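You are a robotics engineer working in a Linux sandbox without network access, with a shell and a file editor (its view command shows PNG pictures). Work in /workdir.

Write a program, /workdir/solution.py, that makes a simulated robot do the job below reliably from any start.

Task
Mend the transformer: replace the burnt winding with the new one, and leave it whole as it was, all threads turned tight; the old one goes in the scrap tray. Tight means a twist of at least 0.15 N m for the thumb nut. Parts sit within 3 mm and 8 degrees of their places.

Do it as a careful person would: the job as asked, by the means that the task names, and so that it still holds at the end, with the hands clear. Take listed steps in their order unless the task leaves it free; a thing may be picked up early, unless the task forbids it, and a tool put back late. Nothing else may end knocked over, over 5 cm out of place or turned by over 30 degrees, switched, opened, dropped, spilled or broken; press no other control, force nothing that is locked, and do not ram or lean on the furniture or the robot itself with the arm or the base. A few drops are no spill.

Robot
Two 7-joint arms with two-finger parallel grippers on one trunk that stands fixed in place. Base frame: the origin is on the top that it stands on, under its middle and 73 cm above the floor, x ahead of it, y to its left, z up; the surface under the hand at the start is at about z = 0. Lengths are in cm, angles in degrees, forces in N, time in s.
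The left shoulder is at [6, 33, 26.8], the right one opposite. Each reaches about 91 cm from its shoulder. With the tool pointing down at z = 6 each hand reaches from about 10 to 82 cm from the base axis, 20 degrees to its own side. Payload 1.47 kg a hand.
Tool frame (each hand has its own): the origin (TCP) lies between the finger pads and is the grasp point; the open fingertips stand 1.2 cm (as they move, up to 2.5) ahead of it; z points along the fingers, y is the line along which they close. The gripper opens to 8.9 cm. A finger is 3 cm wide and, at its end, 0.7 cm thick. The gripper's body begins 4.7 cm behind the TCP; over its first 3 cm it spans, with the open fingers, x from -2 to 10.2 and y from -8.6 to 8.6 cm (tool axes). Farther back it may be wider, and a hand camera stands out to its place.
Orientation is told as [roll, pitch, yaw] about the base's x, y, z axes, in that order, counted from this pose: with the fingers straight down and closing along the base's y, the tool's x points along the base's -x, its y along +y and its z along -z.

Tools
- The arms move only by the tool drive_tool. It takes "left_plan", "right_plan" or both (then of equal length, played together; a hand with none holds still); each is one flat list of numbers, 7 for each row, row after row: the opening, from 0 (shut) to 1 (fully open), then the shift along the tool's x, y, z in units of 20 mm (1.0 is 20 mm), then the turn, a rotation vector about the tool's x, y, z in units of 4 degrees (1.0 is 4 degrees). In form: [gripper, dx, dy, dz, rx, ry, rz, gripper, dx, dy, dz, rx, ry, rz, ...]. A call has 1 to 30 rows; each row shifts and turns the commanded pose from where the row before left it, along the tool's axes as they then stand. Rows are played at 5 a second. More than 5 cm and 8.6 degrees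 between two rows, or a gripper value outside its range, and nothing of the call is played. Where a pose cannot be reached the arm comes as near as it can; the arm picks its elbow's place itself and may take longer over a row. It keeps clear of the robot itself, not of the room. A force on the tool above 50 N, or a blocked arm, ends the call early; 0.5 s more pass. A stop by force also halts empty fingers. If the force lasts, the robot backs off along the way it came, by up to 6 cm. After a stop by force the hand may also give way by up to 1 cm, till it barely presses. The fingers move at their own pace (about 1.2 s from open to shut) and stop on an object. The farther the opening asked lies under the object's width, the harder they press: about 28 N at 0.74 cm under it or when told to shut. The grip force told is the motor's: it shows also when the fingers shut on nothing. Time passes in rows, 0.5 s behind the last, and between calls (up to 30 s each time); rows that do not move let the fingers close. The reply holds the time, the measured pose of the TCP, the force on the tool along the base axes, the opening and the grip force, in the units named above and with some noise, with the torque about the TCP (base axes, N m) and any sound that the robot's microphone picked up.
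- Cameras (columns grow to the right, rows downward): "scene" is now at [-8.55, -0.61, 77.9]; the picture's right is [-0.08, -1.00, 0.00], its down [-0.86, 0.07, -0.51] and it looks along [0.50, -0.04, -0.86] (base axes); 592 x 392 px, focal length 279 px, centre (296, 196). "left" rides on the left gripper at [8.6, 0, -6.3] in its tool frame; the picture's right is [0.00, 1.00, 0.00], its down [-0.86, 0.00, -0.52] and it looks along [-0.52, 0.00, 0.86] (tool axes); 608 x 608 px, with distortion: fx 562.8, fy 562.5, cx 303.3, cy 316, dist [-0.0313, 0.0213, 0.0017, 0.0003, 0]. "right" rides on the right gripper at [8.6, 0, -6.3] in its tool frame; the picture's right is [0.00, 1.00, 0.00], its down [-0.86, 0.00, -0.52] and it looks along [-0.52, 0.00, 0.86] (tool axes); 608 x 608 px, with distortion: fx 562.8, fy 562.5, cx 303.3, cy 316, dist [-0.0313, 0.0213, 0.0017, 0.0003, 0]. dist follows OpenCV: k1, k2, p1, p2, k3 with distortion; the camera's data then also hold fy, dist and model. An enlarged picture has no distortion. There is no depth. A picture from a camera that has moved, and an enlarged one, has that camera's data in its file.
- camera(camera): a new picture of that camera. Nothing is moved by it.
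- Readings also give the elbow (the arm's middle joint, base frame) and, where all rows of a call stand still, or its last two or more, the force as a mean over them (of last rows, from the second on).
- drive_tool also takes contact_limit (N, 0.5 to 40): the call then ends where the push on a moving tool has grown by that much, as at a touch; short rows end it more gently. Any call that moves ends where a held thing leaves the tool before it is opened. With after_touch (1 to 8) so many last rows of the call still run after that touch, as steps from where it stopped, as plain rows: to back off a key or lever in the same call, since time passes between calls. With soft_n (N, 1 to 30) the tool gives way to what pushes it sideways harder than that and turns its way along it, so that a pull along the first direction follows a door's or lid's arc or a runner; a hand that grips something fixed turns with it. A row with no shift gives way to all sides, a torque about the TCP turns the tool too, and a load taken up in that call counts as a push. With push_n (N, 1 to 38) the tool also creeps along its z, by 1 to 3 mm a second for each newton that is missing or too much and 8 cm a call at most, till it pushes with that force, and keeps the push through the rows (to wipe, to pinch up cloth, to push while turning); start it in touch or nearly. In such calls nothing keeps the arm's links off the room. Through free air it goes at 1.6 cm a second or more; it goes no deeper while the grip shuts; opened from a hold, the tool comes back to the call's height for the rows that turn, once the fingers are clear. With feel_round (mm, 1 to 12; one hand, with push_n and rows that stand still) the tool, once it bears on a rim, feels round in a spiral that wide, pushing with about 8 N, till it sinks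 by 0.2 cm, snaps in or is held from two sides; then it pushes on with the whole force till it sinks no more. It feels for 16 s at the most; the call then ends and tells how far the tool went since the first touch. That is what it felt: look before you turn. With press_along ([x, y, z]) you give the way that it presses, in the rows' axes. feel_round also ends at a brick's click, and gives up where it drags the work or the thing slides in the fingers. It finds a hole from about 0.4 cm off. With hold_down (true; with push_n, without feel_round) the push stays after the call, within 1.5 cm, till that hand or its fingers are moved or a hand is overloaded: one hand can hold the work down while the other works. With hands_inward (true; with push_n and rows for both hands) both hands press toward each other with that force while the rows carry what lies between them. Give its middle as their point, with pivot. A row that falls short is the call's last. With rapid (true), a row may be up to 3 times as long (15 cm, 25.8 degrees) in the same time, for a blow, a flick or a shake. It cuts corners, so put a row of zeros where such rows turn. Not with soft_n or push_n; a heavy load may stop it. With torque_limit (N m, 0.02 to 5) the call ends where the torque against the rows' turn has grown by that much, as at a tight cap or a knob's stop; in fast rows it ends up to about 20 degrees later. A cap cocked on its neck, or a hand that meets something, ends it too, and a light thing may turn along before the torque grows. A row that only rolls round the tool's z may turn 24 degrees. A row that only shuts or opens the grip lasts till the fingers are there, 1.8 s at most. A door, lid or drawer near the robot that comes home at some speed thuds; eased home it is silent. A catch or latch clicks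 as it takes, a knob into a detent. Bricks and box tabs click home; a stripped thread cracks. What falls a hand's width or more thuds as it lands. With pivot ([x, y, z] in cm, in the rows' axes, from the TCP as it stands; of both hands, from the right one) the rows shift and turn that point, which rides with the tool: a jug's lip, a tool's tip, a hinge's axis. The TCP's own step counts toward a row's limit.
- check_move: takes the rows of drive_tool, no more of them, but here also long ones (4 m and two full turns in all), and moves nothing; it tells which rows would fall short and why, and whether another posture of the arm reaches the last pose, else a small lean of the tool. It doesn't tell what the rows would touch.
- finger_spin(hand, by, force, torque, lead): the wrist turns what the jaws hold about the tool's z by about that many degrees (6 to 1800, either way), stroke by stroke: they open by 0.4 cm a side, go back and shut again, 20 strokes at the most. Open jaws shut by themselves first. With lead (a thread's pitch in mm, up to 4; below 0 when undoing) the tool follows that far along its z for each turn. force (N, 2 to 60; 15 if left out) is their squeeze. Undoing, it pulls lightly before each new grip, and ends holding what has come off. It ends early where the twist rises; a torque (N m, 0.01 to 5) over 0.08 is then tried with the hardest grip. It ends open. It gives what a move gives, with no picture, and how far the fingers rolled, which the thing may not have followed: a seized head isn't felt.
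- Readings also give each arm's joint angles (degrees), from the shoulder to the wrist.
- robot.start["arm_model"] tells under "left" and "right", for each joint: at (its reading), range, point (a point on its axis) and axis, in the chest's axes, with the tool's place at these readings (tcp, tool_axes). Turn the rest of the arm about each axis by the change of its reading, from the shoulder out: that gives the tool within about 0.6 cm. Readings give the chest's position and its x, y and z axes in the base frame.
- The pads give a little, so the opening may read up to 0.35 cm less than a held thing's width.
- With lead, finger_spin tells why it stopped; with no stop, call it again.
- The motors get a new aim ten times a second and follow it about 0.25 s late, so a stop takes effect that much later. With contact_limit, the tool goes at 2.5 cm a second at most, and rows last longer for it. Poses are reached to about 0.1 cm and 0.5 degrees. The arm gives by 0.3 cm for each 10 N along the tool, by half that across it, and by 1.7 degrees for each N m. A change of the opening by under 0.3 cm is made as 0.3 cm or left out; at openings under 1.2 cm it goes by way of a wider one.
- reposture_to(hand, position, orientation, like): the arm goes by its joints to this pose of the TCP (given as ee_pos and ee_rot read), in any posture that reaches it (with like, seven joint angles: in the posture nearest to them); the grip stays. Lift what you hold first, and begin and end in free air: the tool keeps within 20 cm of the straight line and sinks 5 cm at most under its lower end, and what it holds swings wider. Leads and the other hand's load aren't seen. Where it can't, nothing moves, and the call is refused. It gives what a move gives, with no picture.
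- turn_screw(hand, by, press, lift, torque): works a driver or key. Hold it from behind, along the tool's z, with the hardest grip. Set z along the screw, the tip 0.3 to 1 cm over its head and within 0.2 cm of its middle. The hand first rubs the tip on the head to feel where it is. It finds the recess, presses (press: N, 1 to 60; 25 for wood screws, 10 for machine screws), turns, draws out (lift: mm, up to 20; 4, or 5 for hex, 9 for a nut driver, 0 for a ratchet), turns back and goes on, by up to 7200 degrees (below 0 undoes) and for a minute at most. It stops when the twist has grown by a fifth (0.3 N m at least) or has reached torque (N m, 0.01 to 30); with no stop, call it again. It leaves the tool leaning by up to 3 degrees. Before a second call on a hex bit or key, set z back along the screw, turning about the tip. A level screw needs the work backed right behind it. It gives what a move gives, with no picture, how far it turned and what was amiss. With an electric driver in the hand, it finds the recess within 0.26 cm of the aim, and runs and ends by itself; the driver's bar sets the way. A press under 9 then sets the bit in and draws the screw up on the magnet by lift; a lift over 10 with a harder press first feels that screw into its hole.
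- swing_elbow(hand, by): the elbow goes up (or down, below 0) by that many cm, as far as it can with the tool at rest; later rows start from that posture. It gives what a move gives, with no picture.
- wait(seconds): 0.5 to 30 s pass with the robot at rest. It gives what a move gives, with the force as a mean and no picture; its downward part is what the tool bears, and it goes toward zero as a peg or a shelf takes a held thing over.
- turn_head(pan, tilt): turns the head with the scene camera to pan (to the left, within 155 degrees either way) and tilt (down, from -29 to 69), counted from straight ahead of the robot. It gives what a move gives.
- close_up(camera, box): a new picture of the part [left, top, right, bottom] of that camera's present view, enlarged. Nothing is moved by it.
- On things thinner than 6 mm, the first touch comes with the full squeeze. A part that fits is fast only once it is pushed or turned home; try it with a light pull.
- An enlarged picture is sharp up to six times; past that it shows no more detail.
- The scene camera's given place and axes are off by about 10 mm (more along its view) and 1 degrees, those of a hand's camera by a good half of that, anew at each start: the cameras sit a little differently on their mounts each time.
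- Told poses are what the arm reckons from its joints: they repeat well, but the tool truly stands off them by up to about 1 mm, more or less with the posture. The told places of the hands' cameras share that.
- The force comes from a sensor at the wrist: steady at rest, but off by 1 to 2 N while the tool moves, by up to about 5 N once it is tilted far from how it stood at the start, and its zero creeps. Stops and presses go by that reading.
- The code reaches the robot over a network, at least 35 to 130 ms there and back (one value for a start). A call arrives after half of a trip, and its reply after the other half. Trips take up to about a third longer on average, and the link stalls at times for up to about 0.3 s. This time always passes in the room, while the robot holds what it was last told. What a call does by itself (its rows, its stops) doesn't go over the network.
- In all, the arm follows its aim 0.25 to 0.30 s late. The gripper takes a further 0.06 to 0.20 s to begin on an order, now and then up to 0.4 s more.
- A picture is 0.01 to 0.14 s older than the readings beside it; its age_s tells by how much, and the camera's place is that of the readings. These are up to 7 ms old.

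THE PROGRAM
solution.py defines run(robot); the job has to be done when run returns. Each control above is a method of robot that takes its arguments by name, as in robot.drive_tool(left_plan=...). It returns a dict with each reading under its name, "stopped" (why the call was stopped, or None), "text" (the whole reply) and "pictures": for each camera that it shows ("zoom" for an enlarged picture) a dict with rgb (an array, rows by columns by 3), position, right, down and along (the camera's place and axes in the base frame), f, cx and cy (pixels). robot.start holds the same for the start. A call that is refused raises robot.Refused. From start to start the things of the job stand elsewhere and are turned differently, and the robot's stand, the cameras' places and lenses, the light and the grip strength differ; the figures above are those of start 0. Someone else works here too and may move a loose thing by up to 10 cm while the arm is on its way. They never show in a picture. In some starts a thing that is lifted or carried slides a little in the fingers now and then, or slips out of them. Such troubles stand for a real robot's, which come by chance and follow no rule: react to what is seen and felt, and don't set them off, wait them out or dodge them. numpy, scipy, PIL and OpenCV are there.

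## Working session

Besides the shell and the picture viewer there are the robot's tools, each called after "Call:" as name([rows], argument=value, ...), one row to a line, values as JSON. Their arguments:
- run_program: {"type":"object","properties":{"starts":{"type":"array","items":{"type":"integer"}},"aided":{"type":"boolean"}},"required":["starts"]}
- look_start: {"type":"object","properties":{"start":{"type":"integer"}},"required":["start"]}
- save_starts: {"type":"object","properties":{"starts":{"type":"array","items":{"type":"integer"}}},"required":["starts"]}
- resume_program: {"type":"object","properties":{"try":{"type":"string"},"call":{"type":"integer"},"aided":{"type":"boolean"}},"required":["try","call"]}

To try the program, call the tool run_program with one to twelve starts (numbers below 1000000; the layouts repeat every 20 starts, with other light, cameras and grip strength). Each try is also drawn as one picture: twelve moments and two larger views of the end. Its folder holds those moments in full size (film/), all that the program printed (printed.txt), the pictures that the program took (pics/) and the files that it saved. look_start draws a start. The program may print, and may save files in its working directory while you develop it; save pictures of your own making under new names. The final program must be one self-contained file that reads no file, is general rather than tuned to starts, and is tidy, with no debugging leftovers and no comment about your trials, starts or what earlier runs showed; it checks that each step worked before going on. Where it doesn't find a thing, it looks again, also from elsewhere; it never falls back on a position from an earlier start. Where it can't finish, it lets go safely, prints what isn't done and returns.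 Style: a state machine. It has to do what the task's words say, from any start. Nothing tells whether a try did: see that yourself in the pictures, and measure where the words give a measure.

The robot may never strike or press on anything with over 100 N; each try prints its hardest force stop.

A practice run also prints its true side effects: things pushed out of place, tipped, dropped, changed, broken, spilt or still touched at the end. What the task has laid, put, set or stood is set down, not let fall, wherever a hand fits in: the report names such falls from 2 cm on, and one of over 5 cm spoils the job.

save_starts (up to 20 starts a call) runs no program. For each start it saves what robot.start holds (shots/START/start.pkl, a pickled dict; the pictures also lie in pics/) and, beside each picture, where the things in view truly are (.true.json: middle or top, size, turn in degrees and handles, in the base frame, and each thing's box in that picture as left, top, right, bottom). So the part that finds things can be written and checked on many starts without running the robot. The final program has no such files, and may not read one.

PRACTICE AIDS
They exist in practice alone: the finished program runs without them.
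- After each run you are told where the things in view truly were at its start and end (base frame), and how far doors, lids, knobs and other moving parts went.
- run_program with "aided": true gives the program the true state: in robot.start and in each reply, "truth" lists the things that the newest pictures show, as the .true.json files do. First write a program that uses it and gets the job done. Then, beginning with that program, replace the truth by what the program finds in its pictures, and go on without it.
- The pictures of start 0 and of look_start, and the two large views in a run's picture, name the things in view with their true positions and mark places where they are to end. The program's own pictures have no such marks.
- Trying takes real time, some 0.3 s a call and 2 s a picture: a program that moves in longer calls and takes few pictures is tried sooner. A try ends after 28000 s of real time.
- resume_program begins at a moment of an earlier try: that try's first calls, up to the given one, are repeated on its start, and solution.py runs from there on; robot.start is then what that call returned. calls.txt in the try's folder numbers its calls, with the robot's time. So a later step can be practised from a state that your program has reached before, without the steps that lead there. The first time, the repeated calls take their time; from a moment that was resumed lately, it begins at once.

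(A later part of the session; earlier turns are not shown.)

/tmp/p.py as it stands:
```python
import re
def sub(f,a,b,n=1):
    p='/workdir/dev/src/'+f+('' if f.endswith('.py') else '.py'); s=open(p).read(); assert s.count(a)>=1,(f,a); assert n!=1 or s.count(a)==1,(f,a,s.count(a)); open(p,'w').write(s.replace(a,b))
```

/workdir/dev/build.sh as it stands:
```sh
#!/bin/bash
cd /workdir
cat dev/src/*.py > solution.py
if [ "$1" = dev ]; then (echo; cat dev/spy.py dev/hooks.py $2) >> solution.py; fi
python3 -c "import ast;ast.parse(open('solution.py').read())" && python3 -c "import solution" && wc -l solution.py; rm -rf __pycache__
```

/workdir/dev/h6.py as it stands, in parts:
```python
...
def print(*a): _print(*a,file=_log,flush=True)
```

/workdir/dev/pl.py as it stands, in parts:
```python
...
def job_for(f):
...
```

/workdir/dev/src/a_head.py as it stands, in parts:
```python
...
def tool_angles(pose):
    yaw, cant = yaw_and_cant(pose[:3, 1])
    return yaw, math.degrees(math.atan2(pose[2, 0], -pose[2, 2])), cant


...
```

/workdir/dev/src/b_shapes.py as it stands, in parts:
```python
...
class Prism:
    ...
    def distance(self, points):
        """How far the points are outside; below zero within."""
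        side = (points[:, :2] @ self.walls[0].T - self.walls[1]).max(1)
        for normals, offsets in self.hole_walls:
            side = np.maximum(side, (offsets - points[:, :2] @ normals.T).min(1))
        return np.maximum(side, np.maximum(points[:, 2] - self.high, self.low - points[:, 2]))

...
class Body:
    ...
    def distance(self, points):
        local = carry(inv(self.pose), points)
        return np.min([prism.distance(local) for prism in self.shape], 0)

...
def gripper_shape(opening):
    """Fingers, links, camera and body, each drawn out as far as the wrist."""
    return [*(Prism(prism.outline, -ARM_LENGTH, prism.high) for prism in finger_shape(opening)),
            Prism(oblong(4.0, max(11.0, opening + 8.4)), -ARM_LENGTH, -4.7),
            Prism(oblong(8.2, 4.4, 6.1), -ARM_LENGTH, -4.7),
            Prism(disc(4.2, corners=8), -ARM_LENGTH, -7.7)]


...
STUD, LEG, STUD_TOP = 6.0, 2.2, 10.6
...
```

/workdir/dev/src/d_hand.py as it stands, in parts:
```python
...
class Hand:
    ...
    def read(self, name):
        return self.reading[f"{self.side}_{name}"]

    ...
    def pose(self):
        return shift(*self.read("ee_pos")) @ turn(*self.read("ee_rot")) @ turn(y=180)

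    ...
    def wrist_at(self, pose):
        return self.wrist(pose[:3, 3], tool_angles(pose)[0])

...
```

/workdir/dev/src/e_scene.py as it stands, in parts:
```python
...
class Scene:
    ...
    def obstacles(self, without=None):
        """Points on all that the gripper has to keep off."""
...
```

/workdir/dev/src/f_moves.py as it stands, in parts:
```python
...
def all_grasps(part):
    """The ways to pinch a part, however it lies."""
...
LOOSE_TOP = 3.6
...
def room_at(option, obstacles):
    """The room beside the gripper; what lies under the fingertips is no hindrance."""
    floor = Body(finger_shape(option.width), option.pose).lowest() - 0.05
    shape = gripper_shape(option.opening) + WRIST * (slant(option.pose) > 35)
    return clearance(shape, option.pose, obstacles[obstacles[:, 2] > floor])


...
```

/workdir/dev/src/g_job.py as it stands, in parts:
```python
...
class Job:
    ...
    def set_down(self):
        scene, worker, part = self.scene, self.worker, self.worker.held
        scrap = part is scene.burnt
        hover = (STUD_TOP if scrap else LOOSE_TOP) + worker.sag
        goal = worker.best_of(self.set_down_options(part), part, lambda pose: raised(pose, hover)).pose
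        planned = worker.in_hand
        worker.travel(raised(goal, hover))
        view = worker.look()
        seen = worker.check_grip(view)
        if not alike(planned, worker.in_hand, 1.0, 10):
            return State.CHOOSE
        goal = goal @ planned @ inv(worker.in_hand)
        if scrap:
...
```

Call:
run_program(starts=[140,154,156,153,147,139,128,138], aided=true)

```text
start 140: the program ran to its end; ended at 1458 s after 828 calls; force stops 0; side effects: lt burnt was dropped, not set down; picture: runs/044_start140/film.png
truly, at the start (base frame, cm): copper coil middle [15.8, 5.2, 5.1], turned -90.0 degrees; new winding middle [15.6, -15.8, 1.7], turned -136.0 degrees; red insulating collar middle [15.8, 0.8, 6.3], turned -90.0 degrees; upper ferrite core middle [15.8, 3.0, 6.8], turned -90.0 degrees; clamp bar middle [15.8, 3.0, 9.1], turned -90.0 degrees; thumb nut middle [15.8, 9.0, 10.3], turned -90.0 degrees; thumb nut middle [15.8, -3.0, 10.3], turned -90.0 degrees; burnt winding middle [15.8, 0.8, 5.1], turned -90.0 degrees; scrap top [26.6, -27.9, 0.4], turned -103.0 degrees; leaflet middle [38.6, 9.5, 13.3], turned -77.0 degrees; scrap tray middle [26.6, -27.9, 1.3], turned -103.0 degrees; transformer frame middle [15.8, 3.0, 5.3], turned -90.0 degrees
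truly, at the end (base frame, cm): copper coil middle [15.7, 5.1, 5.1], turned -90.0 degrees; new winding middle [15.7, 0.8, 5.1], turned -153.0 degrees; red insulating collar middle [15.7, 0.8, 6.3], turned -120.0 degrees; upper ferrite core middle [15.8, 3.0, 6.8], turned -89.0 degrees; clamp bar middle [15.7, 3.0, 9.1], turned -90.0 degrees; thumb nut middle [15.7, 9.0, 10.3], turned -72.0 degrees; thumb nut middle [15.7, -3.0, 10.3], turned -18.0 degrees; burnt winding middle [27.0, -26.5, 2.1], turned -75.0 degrees; scrap top [26.6, -27.9, 0.4], turned -103.0 degrees; transformer frame middle [15.7, 3.0, 5.3], turned -90.0 degrees; leaflet middle [38.6, 9.5, 13.3], turned -77.0 degrees
pick: the clamp bar slipped out
set_down: the upper core slipped out
set_down: the collar slipped out
set_down: the burnt winding slipped out
pick: the new winding is not where it was
insert: the upper core slipped out

start 154: the program ran to its end; ended at 1605 s after 1004 calls; force stops 0; side effects: none; picture: runs/044_start154/film.png
truly, at the start (base frame, cm): copper coil middle [20.8, 20.2, 5.1], turned -90.0 degrees; new winding middle [6.5, 11.6, 1.7], turned 142.0 degrees; red insulating collar middle [20.8, 15.8, 6.3], turned -90.0 degrees; upper ferrite core middle [20.8, 18.0, 6.8], turned -90.0 degrees; clamp bar middle [20.8, 18.0, 9.1], turned -90.0 degrees; thumb nut middle [20.8, 24.0, 10.3], turned -90.0 degrees; thumb nut middle [20.8, 12.0, 10.3], turned -90.0 degrees; burnt winding middle [20.8, 15.8, 5.1], turned -90.0 degrees; leaflet middle [46.8, 17.7, 13.3], turned -83.0 degrees; transformer frame middle [20.8, 18.0, 5.3], turned -90.0 degrees
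truly, at the end (base frame, cm): copper coil middle [20.8, 20.2, 5.1], turned -90.0 degrees; new winding middle [20.8, 15.8, 5.1], turned -70.0 degrees; red insulating collar middle [20.8, 15.8, 6.3], turned -148.0 degrees; upper ferrite core middle [20.8, 18.0, 6.8], turned -90.0 degrees; clamp bar middle [20.8, 18.1, 9.1], turned 90.0 degrees; thumb nut middle [20.8, 24.0, 10.3], turned 147.0 degrees; thumb nut middle [20.8, 12.0, 10.3], turned -15.0 degrees; transformer frame middle [20.8, 18.0, 5.3], turned -90.0 degrees; leaflet middle [46.8, 17.7, 13.3], turned -83.0 degrees
set_down: the second thumb nut slipped out
pick: the second thumb nut is not where it was
set_down: the first thumb nut slipped out
pick: the clamp bar slipped out
set_down: the burnt winding slipped out
pick: the new winding is not where it was
pick: the arm fell short
insert: no way to the place for the new winding
recover: the new winding slipped out
pick: the collar is not where it was
insert: the clamp bar slipped out
pick: the second thumb nut slipped out

start 156: the program ran to its end; ended at 1105 s after 662 calls; force stops 0; side effects: none; picture: runs/044_start156/film.png
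truly, at the start (base frame, cm): copper coil middle [30.8, -4.8, 5.1], turned -90.0 degrees; new winding middle [37.1, -23.1, 1.7], turned 86.0 degrees; red insulating collar middle [30.8, -9.2, 6.3], turned -90.0 degrees; upper ferrite core middle [30.8, -7.0, 6.8], turned -90.0 degrees; clamp bar middle [30.8, -7.0, 9.1], turned -90.0 degrees; thumb nut middle [30.8, -1.0, 10.3], turned -90.0 degrees; thumb nut middle [30.8, -13.0, 10.3], turned -90.0 degrees; burnt winding middle [30.8, -9.2, 5.1], turned -90.0 degrees; scrap top [19.5, -27.1, 0.4], turned -19.0 degrees; leaflet middle [56.8, 1.9, 13.3], turned -87.0 degrees; green valve middle [36.6, -62.0, 5.4], turned -45.0 degrees; black valve middle [39.8, -68.0, 6.3], turned -105.0 degrees; transformer frame middle [30.8, -7.0, 5.3], turned -90.0 degrees; valve stand middle [33.3, -65.0, 1.2], turned -90.0 degrees; scrap tray middle [19.5, -27.1, 1.3], turned -19.0 degrees
truly, at the end (base frame, cm): copper coil middle [30.7, -4.8, 5.1], turned -89.0 degrees; new winding middle [30.7, -9.1, 5.1], turned 77.0 degrees; red insulating collar middle [30.7, -9.1, 6.3], turned -140.0 degrees; upper ferrite core middle [30.7, -6.9, 6.8], turned -90.0 degrees; clamp bar middle [30.7, -6.9, 9.1], turned 89.0 degrees; thumb nut middle [30.7, -1.0, 10.3], turned -66.0 degrees; thumb nut middle [30.6, -13.0, 10.3], turned 178.0 degrees; burnt winding middle [20.1, -25.0, 2.1], turned -93.0 degrees; scrap top [19.6, -27.1, 0.4], turned -19.0 degrees; transformer frame middle [30.7, -7.0, 5.3], turned -90.0 degrees; leaflet middle [56.8, 1.9, 13.3], turned -87.0 degrees; scrap tray middle [19.6, -27.1, 1.3], turned -19.0 degrees
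set_down: the second thumb nut slipped out
set_down: the first thumb nut slipped out
set_down: the clamp bar slipped out
insert: the new winding slipped out
insert: the upper core slipped out

start 153: the program ran to its end; ended at 1274 s after 739 calls; force stops 0; side effects: lt burnt was dropped, not set down; picture: runs/044_start153/film.png
truly, at the start (base frame, cm): copper coil middle [25.8, -4.8, 5.1], turned -90.0 degrees; new winding middle [28.4, 11.2, 1.7], turned -39.0 degrees; red insulating collar middle [25.8, -9.2, 6.3], turned -90.0 degrees; upper ferrite core middle [25.8, -7.0, 6.8], turned -90.0 degrees; clamp bar middle [25.8, -7.0, 9.1], turned -90.0 degrees; thumb nut middle [25.8, -1.0, 10.3], turned -90.0 degrees; thumb nut middle [25.8, -13.0, 10.3], turned -90.0 degrees; burnt winding middle [25.8, -9.2, 5.1], turned -90.0 degrees; scrap top [21.4, -30.7, 0.4], turned -99.0 degrees; leaflet middle [47.8, 1.9, 13.3], turned -83.0 degrees; transformer frame middle [25.8, -7.0, 5.3], turned -90.0 degrees; scrap tray middle [21.4, -30.7, 1.3], turned -99.0 degrees
truly, at the end (base frame, cm): copper coil middle [25.8, -4.8, 5.1], turned -90.0 degrees; new winding middle [25.7, -9.2, 5.1], turned -160.0 degrees; red insulating collar middle [25.7, -9.2, 6.3], turned -88.0 degrees; upper ferrite core middle [25.8, -6.9, 6.8], turned 89.0 degrees; clamp bar middle [25.8, -7.0, 9.1], turned -90.0 degrees; thumb nut middle [25.8, -1.0, 10.3], turned -85.0 degrees; thumb nut middle [25.8, -13.0, 10.3], turned -166.0 degrees; burnt winding middle [21.3, -32.1, 2.1], turned -50.0 degrees; scrap top [21.5, -30.6, 0.4], turned -99.0 degrees; transformer frame middle [25.8, -7.0, 5.3], turned -90.0 degrees; leaflet middle [47.8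, 1.9, 13.3], turned -83.0 degrees; scrap tray middle [21.5, -30.6, 1.3], turned -99.0 degrees
set_down: the first thumb nut slipped out
set_down: the collar slipped out
set_down: the burnt winding slipped out
insert: the new winding slipped out
insert: the collar slipped out

start 147: the program ran to its end; ended at 1455 s after 857 calls; force stops 0; side effects: none; picture: runs/044_start147/film.png
truly, at the start (base frame, cm): copper coil middle [15.8, -4.8, 5.1], turned -90.0 degrees; new winding middle [-0.7, -15.0, 1.7], turned 103.0 degrees; red insulating collar middle [15.8, -9.2, 6.3], turned -90.0 degrees; upper ferrite core middle [15.8, -7.0, 6.8], turned -90.0 degrees; clamp bar middle [15.8, -7.0, 9.1], turned -90.0 degrees; thumb nut middle [15.8, -1.0, 10.3], turned -90.0 degrees; scrap top [24.0, -38.7, 0.4], turned -90.0 degrees; leaflet middle [40.0, 5.5, 13.3], turned -80.0 degrees; scrap tray middle [24.0, -38.7, 1.3], turned -90.0 degrees; transformer frame middle [15.8, -7.0, 5.3], turned -90.0 degrees
truly, at the end (base frame, cm): copper coil middle [15.9, -4.9, 5.1], turned -90.0 degrees; new winding middle [15.7, -9.3, 5.1], turned 29.0 degrees; red insulating collar middle [15.7, -9.2, 6.3], turned -78.0 degrees; upper ferrite core middle [15.8, -7.0, 6.8], turned -92.0 degrees; clamp bar middle [15.8, -7.1, 9.1], turned -91.0 degrees; thumb nut middle [15.9, -1.1, 10.3], turned 12.0 degrees; thumb nut middle [15.8, -13.1, 10.3], turned 50.0 degrees; burnt winding middle [27.1, -38.9, 2.1], turned 142.0 degrees; scrap top [24.0, -38.8, 0.4], turned -90.0 degrees; transformer frame middle [15.8, -7.1, 5.3], turned -91.0 degrees; leaflet middle [40.0, 5.5, 13.3], turned -80.0 degrees
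unscrew: no room to turn the second thumb nut
set_down: the second thumb nut slipped out
set_down: the first thumb nut slipped out
set_down: the upper core slipped out
pick: the collar slipped out
set_down: the burnt winding slipped out
pick: the fingers did not get the first thumb nut
pick: the first thumb nut is not where it was

start 139: the program ran to its end; ended at 1843 s after 1079 calls; force stops 0; side effects: none; picture: runs/044_start139/film.png
truly, at the start (base frame, cm): copper coil middle [20.8, 5.2, 5.1], turned -90.0 degrees; new winding middle [25.3, -15.1, 1.7], turned -50.0 degrees; red insulating collar middle [20.8, 0.8, 6.3], turned -90.0 degrees; upper ferrite core middle [20.8, 3.0, 6.8], turned -90.0 degrees; clamp bar middle [20.8, 3.0, 9.1], turned -90.0 degrees; thumb nut middle [20.8, 9.0, 10.3], turned -90.0 degrees; thumb nut middle [20.8, -3.0, 10.3], turned -90.0 degrees; burnt winding middle [20.8, 0.8, 5.1], turned -90.0 degrees; scrap top [5.8, -16.4, 0.4], turned 47.0 degrees; leaflet middle [44.7, -1.3, 13.3], turned -87.0 degrees; transformer frame middle [20.8, 3.0, 5.3], turned -90.0 degrees
truly, at the end (base frame, cm): copper coil middle [20.6, 5.1, 5.1], turned -90.0 degrees; new winding middle [20.6, 0.8, 5.1], turned -57.0 degrees; red insulating collar middle [20.6, 0.8, 6.3], turned 53.0 degrees; upper ferrite core middle [20.6, 3.0, 6.8], turned -90.0 degrees; clamp bar middle [20.6, 3.0, 9.1], turned 90.0 degrees; thumb nut middle [20.6, 8.9, 10.3], turned 145.0 degrees; thumb nut middle [20.6, -3.1, 10.3], turned -30.0 degrees; burnt winding middle [6.5, -15.9, 2.1], turned -164.0 degrees; scrap top [5.8, -16.4, 0.4], turned 47.0 degrees; transformer frame middle [20.6, 2.9, 5.3], turned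 -90.0 degrees; leaflet middle [44.7, -1.3, 13.3], turned -87.0 degrees; scrap tray middle [5.8, -16.4, 1.3], turned 47.0 degrees
set_down: the second thumb nut slipped out
set_down: the clamp bar slipped out
pick: the hand met something
set_down: the clamp bar slipped out
pick: no way to the place for the clamp bar
pick: no way to the place for the clamp bar
pick: no way to the place for the clamp bar
pick: no way to the place for the clamp bar
insert: the first thumb nut slipped out
insert: the second thumb nut slipped out

start 128: the program ran to its end; ended at 1468 s after 883 calls; force stops 0; side effects: none; picture: runs/044_start128/film.png
truly, at the start (base frame, cm): copper coil middle [30.8, 10.2, 5.1], turned -90.0 degrees; new winding middle [12.9, -1.8, 1.7], turned -132.0 degrees; red insulating collar middle [30.8, 5.8, 6.3], turned -90.0 degrees; upper ferrite core middle [30.8, 8.0, 6.8], turned -90.0 degrees; clamp bar middle [30.8, 8.0, 9.1], turned -90.0 degrees; thumb nut middle [30.8, 14.0, 10.3], turned -90.0 degrees; thumb nut middle [30.8, 2.0, 10.3], turned -90.0 degrees; burnt winding middle [30.8, 5.8, 5.1], turned -90.0 degrees; scrap top [33.8, -15.6, 0.4], turned -120.0 degrees; scrap tray middle [33.8, -15.6, 1.3], turned -120.0 degrees; leaflet middle [60.5, 9.3, 13.3], turned -87.0 degrees; transformer frame middle [30.8, 8.0, 5.3], turned -90.0 degrees; white top cap middle [30.8, -40.0, 0.9], turned 90.0 degrees; green valve middle [36.6, -47.0, 5.4], turned -45.0 degrees; red valve middle [30.0, -47.0, 4.6], turned -130.0 degrees
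truly, at the end (base frame, cm): copper coil middle [30.8, 10.2, 5.1], turned -90.0 degrees; new winding middle [30.9, 5.8, 5.1], turned -83.0 degrees; red insulating collar middle [30.9, 5.9, 6.3], turned -82.0 degrees; upper ferrite core middle [30.9, 8.0, 6.8], turned -90.0 degrees; clamp bar middle [30.8, 8.1, 9.1], turned -90.0 degrees; thumb nut middle [30.8, 14.0, 10.3], turned -67.0 degrees; thumb nut middle [30.8, 2.0, 10.3], turned -28.0 degrees; burnt winding middle [33.7, -15.9, 2.1], turned -100.0 degrees; transformer frame middle [30.8, 8.0, 5.3], turned -90.0 degrees; leaflet middle [60.5, 9.3, 13.3], turned -87.0 degrees; scrap tray middle [33.7, -15.9, 1.3], turned -119.0 degrees
set_down: the first thumb nut slipped out
set_down: the clamp bar slipped out
pick: the upper core slipped out
set_down: the upper core slipped out
set_down: the burnt winding slipped out
insert: the new winding slipped out

start 138: the program ran to its end; ended at 1628 s after 898 calls; force stops 0; side effects: lt burnt was dropped, not set down; picture: runs/044_start138/film.png
truly, at the start (base frame, cm): copper coil middle [25.8, 15.2, 5.1], turned -90.0 degrees; new winding middle [29.6, -4.3, 1.7], turned 67.0 degrees; red insulating collar middle [25.8, 10.8, 6.3], turned -90.0 degrees; upper ferrite core middle [25.8, 13.0, 6.8], turned -90.0 degrees; clamp bar middle [25.8, 13.0, 9.1], turned -90.0 degrees; thumb nut middle [25.8, 19.0, 10.3], turned -90.0 degrees; thumb nut middle [25.8, 7.0, 10.3], turned -90.0 degrees; burnt winding middle [25.8, 10.8, 5.1], turned -90.0 degrees; scrap top [29.0, -20.7, 0.4], turned -81.0 degrees; leaflet middle [45.4, 12.4, 13.3], turned -92.0 degrees; scrap tray middle [29.0, -20.7, 1.3], turned -81.0 degrees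; transformer frame middle [25.8, 13.0, 5.3], turned -90.0 degrees; white top cap middle [25.8, -35.0, 0.9], turned 90.0 degrees; green valve middle [31.6, -42.0, 5.4], turned -45.0 degrees
truly, at the end (base frame, cm): copper coil middle [25.8, 15.2, 5.1], turned -90.0 degrees; new winding middle [25.8, 10.8, 5.1], turned 18.0 degrees; red insulating collar middle [25.8, 10.9, 6.3], turned -29.0 degrees; upper ferrite core middle [25.9, 13.1, 6.8], turned -89.0 degrees; clamp bar middle [25.8, 13.1, 9.1], turned -90.0 degrees; thumb nut middle [25.8, 19.0, 10.3], turned 178.0 degrees; thumb nut middle [25.8, 7.0, 10.3], turned -1.0 degrees; burnt winding middle [29.0, -20.7, 2.1], turned -43.0 degrees; scrap top [28.9, -20.7, 0.4], turned -81.0 degrees; leaflet middle [45.4, 12.4, 13.3], turned -92.0 degrees; transformer frame middle [25.8, 13.0, 5.3], turned -90.0 degrees
set_down: the second thumb nut slipped out
set_down: the first thumb nut slipped out
pick: the hand met something
set_down: the clamp bar slipped out
set_down: the collar slipped out
set_down: the burnt winding slipped out
```

```bash
cd /workdir; for s in 140 153 138; do echo "=== $s"; awk '/^== pick burnt/{f=1} /^== pick new/{if(f)exit} f' runs/044_start$s/log.txt | grep '^==\|^!!\|^@@\|# cand\|# touch\|# grip' | cut -c1-210; grep -A3 "@@ drop ('burnt" runs/044_start$s/log.txt | cut -c1-140; done; ls runs/044_start140 | grep -v pkl
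```

```text
=== 140
== pick burnt winding call=332 real=406
== set_down burnt winding call=340 real=415
@@ drop ('burnt winding', False)
!! setback the burnt winding slipped out
== recover burnt winding call=345 real=419
== search burnt winding call=347 real=420
   # candidates burnt winding 2.2s [0.85, 0.85, 0.48, 0.43, 0.41, 0.4] ['burnt winding mid=[26.80,-26.71,2.11] yaw=7.5 lean=0.5 TRUE [26.9, -26.6, 2.1] yaw=-70.0 tilt=0 err=[-0.10,-0.11,0.01]']
== pick burnt winding call=359 real=434
== set_down burnt winding call=370 real=443
   # grip True [0.84] in_hand [-0.04,-0.07,3.15] tilt [0.23,0.19] burnt winding mid=[26.79,-26.62,13.66] yaw=-12.7 lean=0.3 TRUE [26.9, -26.6, 13.6] yaw=-75.0 tilt=0 err=[-0.11,-0.02,0.06]
   # touch burnt winding above 0.02
@@ drop ('burnt winding', False)
342 D {right: 13} t=594.3 p=[26.82,-26.62,15.25] r=[0.2,0.4,-102.6] F=[0.1,-0.2,-0.1] M=[0.02,0.03,-0.01] w=6.16 g=0.1 J=[38,-55,-22,169,-20
343 D {right: 2} t=595.3 p=[26.79,-26.61,15.22] r=[0.3,0.4,-102.6] F=[0.1,-0.3,-0.3] M=[0.04,0.02,0.0] w=6.16 g=0.1 J=[38,-55,-22,169,-20,65
344 D {right: 1} t=597.2 p=[26.79,-26.61,15.21] r=[0.3,0.4,-102.6] F=[0.2,-0.1,-0.4] M=[0.0,0.03,0.0] w=0.0 g=22.4 J=[38,-55,-22,169,-20,65,
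=== 153
== pick burnt winding call=306 real=376
== set_down burnt winding call=314 real=385
@@ drop ('burnt winding', False)
!! setback the burnt winding slipped out
== recover burnt winding call=319 real=390
== search burnt winding call=321 real=390
   # candidates burnt winding 11.9s [0.84, 0.84, 0.84, 0.84, 0.84, 0.84] ['burnt winding mid=[24.32,-29.02,2.37] yaw=-54.5 lean=28.8 TRUE [24.2, -29.1, 2.4] yaw=-140.0 tilt=29 err=[0.12,0.08,-0.03]']
== pick burnt winding call=333 real=430
== set_down burnt winding call=344 real=455
   # grip True [0.84] in_hand [0.85,0.09,3.30] tilt [-31.37,-0.88] burnt winding mid=[21.44,-32.20,13.75] yaw=-9.0 lean=0.5 TRUE [21.3, -32.2, 13.8] yaw=-50.0 tilt=1 err=[0.14,0.00,-0.05]
   # touch burnt winding above 0.01
@@ drop ('burnt winding', False)
316 D {right: 10} t=535.2 p=[24.8,-29.18,17.2] r=[-0.8,-5.2,-167.1] F=[-0.7,-0.1,-0.6] M=[0.01,-0.08,0.0] w=6.2 g=0.2 J=[20,-55,-9,166,-7,74
317 D {right: 2} t=536.2 p=[24.79,-29.17,17.19] r=[-0.8,-5.2,-167.1] F=[-0.6,-0.2,-0.7] M=[0.02,-0.07,0.0] w=6.2 g=0.2 J=[20,-55,-9,166,-7,7
318 D {right: 1} t=537.8 p=[24.8,-29.17,17.19] r=[-0.8,-5.2,-167.1] F=[-0.6,-0.1,-0.6] M=[0.01,-0.08,0.0] w=0.0 g=20.1 J=[20,-55,-9,166,-7,7
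=== 138
== pick burnt winding call=521 real=787
== set_down burnt winding call=529 real=794
@@ drop ('burnt winding', False)
!! setback the burnt winding slipped out
== recover burnt winding call=534 real=798
== search burnt winding call=536 real=798
   # candidates burnt winding 1.5s [0.82, 0.82, 0.41, 0.38, 0.34, 0.33] ['burnt winding mid=[28.98,-20.19,2.19] yaw=31.8 lean=0.5 TRUE [29.0, -20.0, 2.1] yaw=-49.0 tilt=0 err=[-0.02,-0.19,0.09]']
== pick burnt winding call=548 real=808
== set_down burnt winding call=559 real=815
   # grip True [0.81] in_hand [0.01,-0.05,3.13] tilt [0.47,0.15] burnt winding mid=[28.94,-20.87,13.75] yaw=8.5 lean=0.4 TRUE [29.0, -20.8, 13.7] yaw=-43.0 tilt=0 err=[-0.06,-0.07,0.05]
   # touch burnt winding above -0.02
@@ drop ('burnt winding', False)
531 D {right: 13} t=1037.7 p=[28.96,-20.87,17.04] r=[0.0,0.1,-81.4] F=[0.2,0.1,0.5] M=[-0.02,0.05,-0.02] w=6.16 g=0.0 J=[14,-42,14,161,11,60
532 D {right: 2} t=1038.8 p=[28.96,-20.85,17.05] r=[0.0,0.1,-81.4] F=[0.0,0.3,0.5] M=[-0.04,0.01,-0.02] w=6.16 g=0.0 J=[14,-42,14,161,11,60,
533 D {right: 1} t=1040.6 p=[28.96,-20.85,17.04] r=[0.0,0.1,-81.4] F=[0.1,0.2,0.6] M=[-0.03,0.03,-0.02] w=0.0 g=22.1 J=[14,-42,14,161,11,60,
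calls.txt
film
film.png
log.txt
pics
printed.txt
solution.py
```

```bash
cd /workdir && python3 - <<'E'
exec(open('/tmp/p.py').read())
sub('g_job.py','''        scrap = part is scene.burnt
        hover = (STUD_TOP if scrap else LOOSE_TOP) + worker.sag
''','''        scrap, hover = part is scene.burnt, LOOSE_TOP + worker.sag
''')
E
awk '/^== pick clamp/{f=1} /^== pick upper/{if(f)exit} f' runs/044_start139/log.txt | grep '^==\|^!!\|^@@\|# cand\|# touch\|# grip\|# best\|# confirm\|stopped' | sed -E 's/ M=\[[^]]*\]//; s/ J=\[[^]]*\]//' | cut -c1-230; echo; awk '/^== pick new/{f=1} /^== pick collar/{if(f)exit} f' runs/044_start154/log.txt | grep '^==\|^!!\|^@@\|# cand\|# touch\|# grip\|# best\|# confirm\|stopped\|out of reach' | sed -E 's/ M=\[[^]]*\]//' | cut -c1-330
```

```text
== pick clamp bar call=232 real=293
   # best 0.1s [20.77,3.00,11.28] [-89.76,-0.00,0.00] w 2.00 play 1.3 cost 0 wrist -23 room 2.00
   # confirm True [0.85] transformer mid=[20.72,3.01,5.25] yaw=-90.0 lean=0.0 TRUE [20.8, 3.0, 5.3] yaw=-90.0 tilt=0 err=[-0.08,0.01,-0.05]
== set_down clamp bar call=240 real=299
   # best 0.3s [7.01,17.00,2.65] [0.03,0.30,-0.01] w 2.00 play 1.3 cost 42 wrist -91 room 2.00
@@ drop ('clamp bar', False)
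!! setback the clamp bar slipped out
== recover clamp bar call=245 real=301
== search clamp bar call=247 real=302
   # confirm True [0.82] transformer mid=[20.73,3.01,5.27] yaw=-90.0 lean=0.1 TRUE [20.8, 3.0, 5.3] yaw=-90.0 tilt=0 err=[-0.07,0.01,-0.03]
   # candidates clamp bar 3.6s [0.89, 0.89, 0.89, 0.89, 0.89, 0.89] ['clamp bar mid=[10.06,2.77,0.50] yaw=83.3 lean=0.0 TRUE [10.1, 2.8, 0.5] yaw=-97.0 tilt=0 err=[-0.04,-0.03,0.00]']
   # confirm True [0.8] transformer mid=[20.71,3.02,5.30] yaw=-89.9 lean=0.1 TRUE [20.8, 3.0, 5.3] yaw=-90.0 tilt=0 err=[-0.09,0.02,-0.00]
   # candidates clamp bar 3.3s [0.82, 0.82, 0.82, 0.65, 0.62, 0.52] ['clamp bar mid=[9.96,2.79,0.50] yaw=83.3 lean=0.0 TRUE [10.1, 2.8, 0.5] yaw=-97.0 tilt=0 err=[-0.14,-0.01,0.00]']

== pick new winding call=466 real=535
   # best 0.2s [6.52,11.66,3.13] [-91.33,-0.00,0.00] w 5.20 play 1.3 cost 19 wrist 1 room 2.00
   # confirm False [0.0] new winding mid=[6.52,11.66,1.70] yaw=178.7 lean=0.0 TRUE [9.2, 20.6, 1.7] yaw=146.0 tilt=0 err=[-2.68,-8.94,0.00]
!! setback the new winding is not where it was
== recover new winding call=469 real=539
== search new winding call=470 real=539
   # confirm True [0.82] transformer mid=[20.85,18.05,5.33] yaw=-90.1 lean=0.1 TRUE [20.8, 18.0, 5.3] yaw=-90.0 tilt=0 err=[0.05,0.05,0.03]
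   # candidates new winding 2.0s [0.9, 0.9, 0.35, 0.35, 0.03, 0.02] ['new winding mid=[9.22,20.69,1.70] yaw=39.5 lean=0.0 TRUE [9.2, 20.6, 1.7] yaw=146.0 tilt=0 err=[0.02,0.09,0.00]']
   # candidates new winding 1.0s [0.91, 0.91, 0.91, 0.68, 0.45, 0.41] ['new winding mid=[9.22,20.70,1.74] yaw=-1.4 lean=0.1 TRUE [9.2, 20.6, 1.7] yaw=146.0 tilt=0 err=[0.02,0.10,0.04]']
== pick new winding call=488 real=559
   # best 11.4s [8.87,20.37,3.08] [43.60,-20.00,-0.05] w 5.20 play 1.3 cost 51 wrist -137 room 0.85
500 D {right: 13} t=814.4 p=[6.45,19.16,34.11] r=[0.2,7.8,32.2] F=[0.3,0.1,-0.1] w=6.48 g=0.1 J=[52,16,41,82,-4,90,-119] right hand out of reach, approached as far as the arm can: row 3 (row 3: the arm would meet the other arm; short by 3.2 cm and 4.0 degrees)
!! setback the arm fell short
== recover new winding call=500 real=593
== search new winding call=504 real=595
   # candidates new winding 1.3s [0.9, 0.9, 0.9, 0.76, 0.66, 0.41] ['new winding mid=[9.19,20.68,1.74] yaw=0.1 lean=0.1 TRUE [9.2, 20.6, 1.7] yaw=146.0 tilt=0 err=[-0.01,0.08,0.04]']
== pick new winding call=510 real=603
   # best 11.5s [8.85,20.34,3.09] [45.07,-20.00,-0.07] w 5.20 play 1.3 cost 51 wrist -138 room 1.02
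   # confirm True [0.84] new winding mid=[9.14,20.62,1.74] yaw=-0.1 lean=0.0 TRUE [9.2, 20.6, 1.7] yaw=146.0 tilt=0 err=[-0.06,0.02,0.04]
== insert new winding call=528 real=641
!! setback no way to the place for the new winding
== recover new winding call=529 real=643
@@ drop ('new winding', True)
!! setback the new winding slipped out
== recover new winding call=538 real=648
== search new winding call=540 real=649
   # confirm True [0.83] transformer mid=[20.84,18.07,5.27] yaw=-90.2 lean=0.1 TRUE [20.8, 18.0, 5.3] yaw=-90.0 tilt=0 err=[0.04,0.07,-0.03]
   # candidates new winding 2.7s [0.92, 0.92, 0.37, 0.36, 0.03, 0.02] ['new winding mid=[9.30,6.76,1.70] yaw=157.5 lean=0.0 TRUE [9.3, 6.7, 1.7] yaw=-20.0 tilt=0 err=[0.00,0.06,0.00]']
   # confirm True [0.79] transformer mid=[20.86,18.04,5.34] yaw=-90.1 lean=0.1 TRUE [20.8, 18.0, 5.3] yaw=-90.0 tilt=0 err=[0.06,0.04,0.04]
   # candidates new winding 2.5s [0.89, 0.89, 0.33, 0.32, 0.03, 0.03] ['new winding mid=[9.35,6.74,1.70] yaw=-161.3 lean=0.0 TRUE [9.3, 6.7, 1.7] yaw=-20.0 tilt=0 err=[0.05,0.04,0.00]']
== pick new winding call=564 real=678
   # best 0.8s [9.35,6.74,3.13] [-11.26,-0.00,0.00] w 5.20 play 1.3 cost 19 wrist -84 room 0.75
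   # confirm True [0.89] new winding mid=[9.31,6.74,1.77] yaw=-165.8 lean=0.1 TRUE [9.3, 6.7, 1.7] yaw=-20.0 tilt=0 err=[0.01,0.04,0.07]
== insert new winding call=571 real=685
   # best 0.1s [20.86,15.84,6.59] [-60.14,0.07,-0.07] w 5.20 play 1.3 cost 0 wrist -47 room 0.96
   # confirm True [0.88] transformer mid=[20.85,18.11,5.27] yaw=-90.1 lean=0.1 TRUE [20.8, 18.0, 5.3] yaw=-90.0 tilt=0 err=[0.05,0.11,-0.03]
   # grip True [0.82] in_hand [0.01,0.08,3.12] tilt [0.02,0.23] new winding mid=[20.93,15.89,13.71] yaw=29.8 lean=0.2 TRUE [20.9, 15.8, 13.6] yaw=-69.0 tilt=0 err=[0.03,0.09,0.11]
   # confirm True [0.78] transformer mid=[20.86,18.11,5.27] yaw=-90.2 lean=0.1 TRUE [20.8, 18.0, 5.3] yaw=-90.0 tilt=0 err=[0.06,0.11,-0.03]
   # grip True [0.82] in_hand [-0.02,0.09,3.12] tilt [0.03,0.18] new winding mid=[20.87,15.83,7.31] yaw=29.9 lean=0.1 TRUE [20.8, 15.7, 7.3] yaw=-69.0 tilt=0 err=[0.07,0.13,0.01]
579 D {right: 9, contact_limit: 5} t=938.5 p=[20.81,15.93,6.59] r=[0.4,-0.3,-60.2] F=[0.5,-0.7,0.4] w=5.12 g=26.7 J=[95,23,-23,118,12,41,-55] stopped in row 9 (right hand): the force on the tool changed by as much as was asked; the commanded pose now lies on the row's line, as far along as the tool got
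   # touch new winding above 0.06
   # confirm True [0.86] transformer mid=[20.86,18.11,5.31] yaw=-90.2 lean=0.1 TRUE [20.8, 18.0, 5.3] yaw=-90.0 tilt=0 err=[0.06,0.11,0.01]
```

```bash
cd /workdir && awk '/^== search clamp/{f=1} /^== pick burnt/{if(f)exit} f' runs/044_start139/log.txt | grep '^==\|^!!\|^@@\|# touch\|# grip\|# best\|# confirm.*bar\|stopped' | sed -E 's/ M=\[[^]]*\]//; s/ J=\[[^]]*\]//' | cut -c1-200 | head -60; grep -n '^!! setback no way' runs/044_start139/log.txt
```

```text
== search clamp bar call=247 real=302
== pick upper core call=271 real=335
   # best 0.0s [20.72,3.02,9.82] [-89.94,-0.00,0.00] w 1.80 play 1.3 cost 0 wrist -22 room 2.00
== set_down upper core call=279 real=343
   # best 0.3s [10.99,17.00,4.80] [0.03,-0.17,-0.01] w 1.80 play 1.3 cost 30 wrist -96 room 2.00
   # grip True [0.74] in_hand [-0.01,-0.04,4.88] tilt [0.74,0.07] upper core mid=[10.92,16.94,6.30] yaw=-0.1 lean=1.1 TRUE [10.9, 17.0, 6.4] yaw=0.0 tilt=0 err=[0.02,-0.06,-0.10]
284 D {right: 14, contact_limit: 3} t=456.7 p=[11.06,17.08,4.86] r=[0.1,0.9,-0.1] F=[0.3,0.5,0.0] w=1.8 g=27.4 stopped in row 14 (right hand): the force on the tool changed by as much as was asked; th
   # touch upper core above -0.02
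== pick collar call=286 real=350
   # best 0.1s [20.74,0.80,8.33] [-89.97,-0.00,0.00] w 4.80 play 1.3 cost 0 wrist -24 room 2.00
== set_down collar call=294 real=356
   # best 0.5s [27.00,21.00,2.44] [-14.96,0.14,-0.01] w 4.80 play 1.3 cost 42 wrist -96 room 2.00
   # grip True [0.86] in_hand [0.02,-0.03,2.46] tilt [0.09,-0.41] collar mid=[27.01,20.90,4.88] yaw=74.8 lean=0.3 TRUE [27.0, 20.9, 4.9] yaw=-15.0 tilt=0 err=[0.01,-0.00,-0.02]
299 D {right: 14, contact_limit: 3} t=483.2 p=[27.09,21.07,2.5] r=[-0.2,0.0,-15.2] F=[0.3,0.2,0.7] w=4.8 g=27.2 stopped in row 14 (right hand): the force on the tool changed by as much as was asked; t
   # touch collar above 0.04
532:!! setback no way to the place for the clamp bar
554:!! setback no way to the place for the clamp bar
576:!! setback no way to the place for the clamp bar
598:!! setback no way to the place for the clamp bar
```

```bash
cd /workdir && sed -n '440,680p' runs/044_start139/log.txt | grep '^==\|^!!\|^@@\|# touch\|# grip\|# best\|# c.*bar\|stopped\|fall short' | sed -E 's/ M=\[[^]]*\]//; s/ J=\[[^]]*\]//; s/\[([0-9.]+, ){5}[0-9.]+\]//' | cut -c1-190 | head -70
```

```text
   # grip True [0.93] in_hand [0.04,-0.09,2.50] tilt [0.40,-0.01] collar mid=[20.74,0.80,7.85] yaw=0.1 lean=0.3 TRUE [20.8, 0.8, 7.8] yaw=53.0 tilt=0 err=[-0.06,0.00,0.05]
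350 D {right: 8, contact_limit: 5} t=565.2 p=[20.87,0.8,8.41] r=[-0.1,0.1,-90.3] F=[0.1,0.6,0.7] w=4.75 g=27.5 stopped in row 8 (right hand): the force on the tool changed by as much as was 
   # touch collar above 0.03
== pick upper core call=353 real=417
   # best 0.1s [11.00,17.05,4.80] [-0.08,-0.00,0.00] w 1.80 play 1.3 cost 19 wrist -96 room 2.00
== insert upper core call=360 real=422
   # best 0.1s [20.72,2.99,9.75] [-89.99,0.07,-0.06] w 1.80 play 1.3 cost 0 wrist -22 room 2.00
   # grip True [0.83] in_hand [-0.11,-0.07,4.84] tilt [-0.78,-0.18] upper core mid=[20.59,2.81,13.70] yaw=-90.1 lean=0.9 TRUE [20.6, 2.9, 13.7] yaw=-90.0 tilt=0 err=[-0.01,-0.09,0.00]
   # grip True [0.82] in_hand [-0.08,-0.11,4.84] tilt [-0.92,-0.16] upper core mid=[20.76,2.95,9.25] yaw=-90.1 lean=0.3 TRUE [20.8, 3.0, 9.3] yaw=-90.0 tilt=1 err=[-0.04,-0.05,-0.05]
368 D {right: 10, contact_limit: 5} t=593.9 p=[20.84,3.18,9.87] r=[-0.3,-0.7,-89.6] F=[0.7,0.1,0.8] w=1.8 g=27.5 stopped in row 9 (right hand): the force on the tool changed by as much as wa
   # touch upper core above 0.10
== pick clamp bar call=371 real=435
   # best 0.7s [9.98,2.96,2.99] [-96.70,-20.00,0.00] w 2.00 play 0.7 cost 105 wrist 0 room 0.51
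   # confirm True [0.96] clamp bar mid=[10.05,2.71,0.35] yaw=83.3 lean=0.6 TRUE [10.1, 2.8, 0.5] yaw=-97.0 tilt=0 err=[-0.05,-0.09,-0.15]
376 D {right: 10, contact_limit: 6} t=605.1 p=[10.14,2.88,2.87] r=[0.1,-20.2,-96.4] F=[0.5,0.4,0.8] w=2.71 g=0.1 stopped in row 10 (right hand): the force on the tool changed by as much as w
!! setback the hand met something
== recover clamp bar call=376 real=441
== pick clamp bar call=378 real=441
   # best 0.3s [10.40,5.69,2.60] [-96.69,-0.00,-0.02] w 2.00 play 1.3 cost 49 wrist 0 room 0.35
   # confirm True [0.95] clamp bar mid=[10.03,2.66,0.37] yaw=83.3 lean=0.8 TRUE [10.1, 2.8, 0.5] yaw=-97.0 tilt=0 err=[-0.07,-0.14,-0.13]
== set_down clamp bar call=385 real=446
   # best 0.4s [27.00,-16.03,2.79] [-89.95,0.75,0.03] w 2.00 play 1.3 cost 37 wrist -51 room 2.00
@@ drop ('clamp bar', True)
!! setback the clamp bar slipped out
== recover clamp bar call=390 real=450
== search clamp bar call=392 real=451
   # candidates clamp bar 4.7s  ['clamp bar mid=[31.25,-15.85,0.50] yaw=91.4 lean=0.0 TRUE [31.3, -15.8, 0.5] yaw=-89.0 tilt=180 err=[-0.05,-0.05,0.00]']
== pick clamp bar call=404 real=472
!! setback no way to the place for the clamp bar
== recover clamp bar call=404 real=475
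== search clamp bar call=408 real=479
   # candidates clamp bar 4.6s  ['clamp bar mid=[31.24,-15.86,0.50] yaw=91.4 lean=0.0 TRUE [31.3, -15.8, 0.5] yaw=-89.0 tilt=180 err=[-0.06,-0.06,0.00]']
== pick clamp bar call=420 real=495
!! setback no way to the place for the clamp bar
== recover clamp bar call=420 real=496
== search clamp bar call=424 real=500
   # candidates clamp bar 4.6s  ['clamp bar mid=[31.24,-15.85,0.50] yaw=91.4 lean=0.0 TRUE [31.3, -15.8, 0.5] yaw=-89.0 tilt=180 err=[-0.06,-0.05,0.00]']
== pick clamp bar call=436 real=520
!! setback no way to the place for the clamp bar
== recover clamp bar call=436 real=521
== search clamp bar call=440 real=525
   # candidates clamp bar 5.0s  ['clamp bar mid=[31.22,-15.85,0.50] yaw=91.4 lean=0.0 TRUE [31.3, -15.8, 0.5] yaw=-89.0 tilt=180 err=[-0.08,-0.05,0.00]']
== pick clamp bar call=452 real=542
!! setback no way to the place for the clamp bar
== recover clamp bar call=452 real=543
== search clamp bar call=456 real=547
   # candidates clamp bar 5.4s  ['clamp bar mid=[31.23,-15.88,0.50] yaw=91.4 lean=0.0 TRUE [31.3, -15.8, 0.5] yaw=-89.0 tilt=180 err=[-0.07,-0.08,0.00]']
   # candidates clamp bar 6.1s  ['clamp bar mid=[31.28,-15.88,0.50] yaw=91.4 lean=0.0 TRUE [31.3, -15.8, 0.5] yaw=-89.0 tilt=180 err=[-0.02,-0.08,0.00]']
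   # candidates clamp bar 2.1s  ['clamp bar mid=[31.15,-15.90,0.50] yaw=91.4 lean=0.0 TRUE [31.3, -15.8, 0.5] yaw=-89.0 tilt=180 err=[-0.15,-0.10,0.00]']
   # candidates clamp bar 4.1s  ['clamp bar mid=[31.24,-15.85,0.50] yaw=91.4 lean=0.0 TRUE [31.3, -15.8, 0.5] yaw=-89.0 tilt=180 err=[-0.06,-0.05,0.00]']
   # candidates clamp bar 2.5s  ['clamp bar mid=[31.22,-15.86,0.50] yaw=91.5 lean=0.0 TRUE [31.3, -15.8, 0.5] yaw=-89.0 tilt=180 err=[-0.08,-0.06,0.00]']
   # candidates clamp bar 2.3s  ['clamp bar mid=[31.24,-15.87,0.50] yaw=91.2 lean=0.0 TRUE [31.3, -15.8, 0.5] yaw=-89.0 tilt=180 err=[-0.06,-0.07,0.00]']
```

```bash
cd /workdir && cat dev/pl.py; sed -n '495,532p' runs/044_start139/log.txt | grep '# cand' | cut -c1-120;  cat /tmp/h.py | head -30
```

```text
# dev: offline planner set-up from a state file
import sys,glob,pickle,os,time
exec(''.join(open(f).read() for f in sorted(glob.glob('/workdir/dev/src/*.py'))))
np.set_printoptions(precision=2,suppress=True,linewidth=160)
class Fake:
    class Refused(Exception): pass
    start={'right_ee_pos':[26,-16,36],'right_ee_rot':[0,0,-90],'right_grip_width':8.9}
    def check_move(s,**k): return {'text':'every row is in reach'}
def job_for(f):
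    st=pickle.load(open(f,'rb')); J=Job(Fake()); S=J.scene
    S.mount.pose,S.mount.bench=st['mount']; S.heights=st['heights'].astype(float); S.calibrated=True
    J.hand.aim,J.hand.opening=st['aim'],st['opening']
    for t,(n,place,pose,thread,tight) in zip((S.frame,S.tray,*S.parts),st['things']):
        t.place,t.pose,t.thread,t.tight=place,pose,thread,tight
        if place=='hand': t.pose=st['aim']@st['in_hand']; J.worker.held=t; J.worker.in_hand=st['in_hand']; J.worker.grasp=Option(0,st['aim'],t.kind.width)
    return J
   # candidates clamp bar 4.7s [0.88, 0.88, 0.88, 0.88, 0.88, 0.88] ['clamp bar mid=[31.25,-15.85,0.50] yaw=91.4 lean=0.
exec(open('/workdir/dev/vt.py').read())
ims=[]
for f in sys.argv[1:]:
    st=pickle.load(open(f,'rb')); H=st['heights'].astype(float)
    im=cv2.applyColorMap((np.clip(H/28,0,1)**0.5*255).astype(np.uint8)[::-1,::-1].copy(),cv2.COLORMAP_VIRIDIS)[...,::-1]
    im=cv2.resize(im,None,fx=5,fy=5,interpolation=cv2.INTER_NEAREST).copy()
    P=lambda x,y:(int((54.5-y)*5),int((74.5-x)*5))
    for x in range(-20,75,10): cv2.putText(im,str(x),P(x,54),0,0.35,(255,0,0))
    for y in range(-70,55,10): cv2.putText(im,str(y),P(-24,y),0,0.35,(255,0,0))
    for n,place,pose,*_ in st['things']:
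        if pose is not None and place in('loose','tray'): cv2.circle(im,P(*pose[:2,3]),5,(255,255,255),1)
    ims.append(im)
show(ims,2)
```

```bash
cd /workdir && python3 - <<'E'
exec(open('dev/pl.py').read())
J=job_for('runs/044_start139/s0404_pick.pkl'); S=J.scene; W=J.worker; p=S.parts[4]
print(p.name,p.place,p.pose,p.stands)
opts=list(all_grasps(p)); print(len(opts))
ob=S.obstacles(p)
r=np.array([room_at(o,ob) for o in opts[:400]]); print(r.max())
print(S.heights[25+25:25+38,75-26:75-6].astype(int))
for o in opts[:3]: print(o.pose[:3,3],tool_angles(o.pose),J.hand.wrist_at(o.pose),room_at(o,ob))
E
```

```text
clamp bar loose [[ -0.02  -1.     0.    31.25]
 [  1.    -0.02   0.   -15.85]
 [  0.     0.     1.     0.  ]
 [  0.     0.     0.     1.  ]] True
780
-0.2348210270436457
[[ 0  0  0  0  0  0  0  0  0  0  0  0  0  0  0  0  0  0  0  0]
 [ 0  0  0  0  0  0  0  0  0  0  0  0  0  0  0  0  0  0  0  0]
 [ 0  0  0  0  0  0  0  0  0  0  0  0  0  0  0  0  0  0  0  0]
 [ 0  0  0  0  0  0  0  0  0  0  0  0  0  0  0  0  0  0  0  0]
 [ 0  0  0  0  0  0  0  0  0  0  0  0  0  0  0  0  0  0  0  0]
 [ 0  0  0  0  0  0  0  0  0  0  0  0  0  0  0  0  0  0  0  0]
 [ 0  0  0  0  0  0  0  0  0  0  0  0  0  0  0  0  0  0  0  0]
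 [ 0  0  0  0  0  0  0  0  0  0  0  0  0  0  0  0  0  0  0  0]
 [ 0  0  0  0  0  0  0  0  0  0  0  0  0  0  0  0  0  0  0  0]
 [ 0  0  0  0  0  0  0  0  0  0  0  0  0  0  0  0  0  0  0  0]
 [ 0  0  0  0  0  0  0  0  0  0  0  0  0  0  0  0  0  0  0  0]
 [ 0  0  0  0  3  4  4  4  4  4  6  6  6  6  6  7  7  7  7  7]
 [ 0  0  0  0  6  7 10 10 12 12 12 12 12 13 13 13 13 13 15 15]]
[ 31.25 -15.85   2.65] (91.42323239493581, -7.016709298534876e-15, 0.0) 122.759687366192 -1.1030349753159658
[ 31.25 -15.85   2.65] (91.42323239493581, -7.016709298534876e-15, 0.0) 122.759687366192 -0.8030349753159669
[ 31.25 -15.85   2.78] (91.42323239493581, -7.016709298534876e-15, 0.0) 122.759687366192 -1.1030349753159658
```

```bash
cd /workdir && python3 /tmp/h.py runs/044_start139/s0404_pick.pkl $(ls runs/044_start139/s*_pick.pkl | sed -n '/s0[5-9]/p' | head -1); python3 - <<'E'
exec(open('dev/pl.py').read())
J=job_for('runs/044_start139/s0404_pick.pkl'); S=J.scene; W=J.worker; p=S.parts[4]
for t in (S.frame,S.tray,*S.parts): print(t.name,t.place,t.middle)
o=next(all_grasps(p)); ob=S.obstacles(p); b=Body(gripper_shape(o.opening),o.pose); d=b.distance(ob); print(ob[d<0][:20])
E
```

```text
transformer loose [20.73  3.    1.83]
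scrap tray loose [  5.72 -16.43   0.19]
burnt winding tray [  6.81 -15.33   2.3 ]
new winding frame [20.74  0.83  5.13]
collar frame [20.77  0.8   6.28]
upper core frame [20.73  3.    7.86]
clamp bar loose [ 31.25 -15.85   0.5 ]
first thumb nut loose [9.03 8.99 0.9 ]
second thumb nut loose [20.76 18.05  0.9 ]
[[ 35.  -17.    4.5]
 [ 35.  -16.    6. ]
 [ 35.  -15.    6. ]
 [ 36.  -17.   12. ]
 [ 36.  -16.   12. ]
 [ 36.  -15.   12. ]
 [ 36.  -14.   12. ]
 [ 37.  -17.   18. ]
 [ 37.  -16.   18. ]
 [ 37.  -15.   19.5]
 [ 37.  -14.   19.5]
 [ 35.  -16.    5. ]
 [ 35.  -15.    5. ]
 [ 36.  -17.    9. ]
 [ 36.  -16.    9. ]
 [ 36.  -15.    9. ]
 [ 36.  -14.    9. ]
 [ 36.  -17.   11. ]
 [ 36.  -16.   11. ]
 [ 36.  -15.   11. ]]
```

View /tmp/z.png

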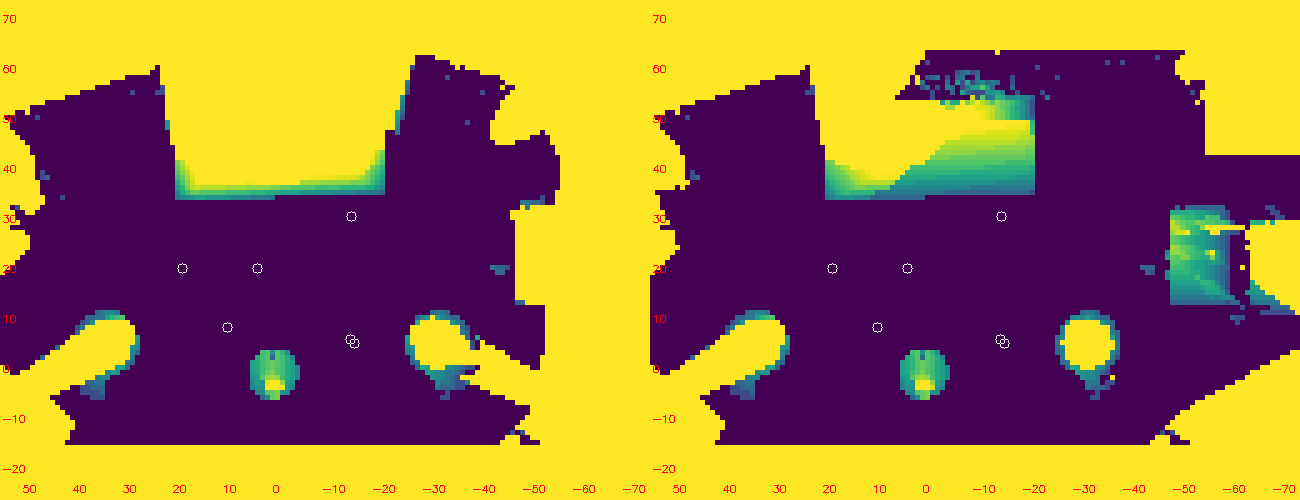

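```bash
cd /workdir && dev/build.sh dev
```

```text
2147 solution.py
```

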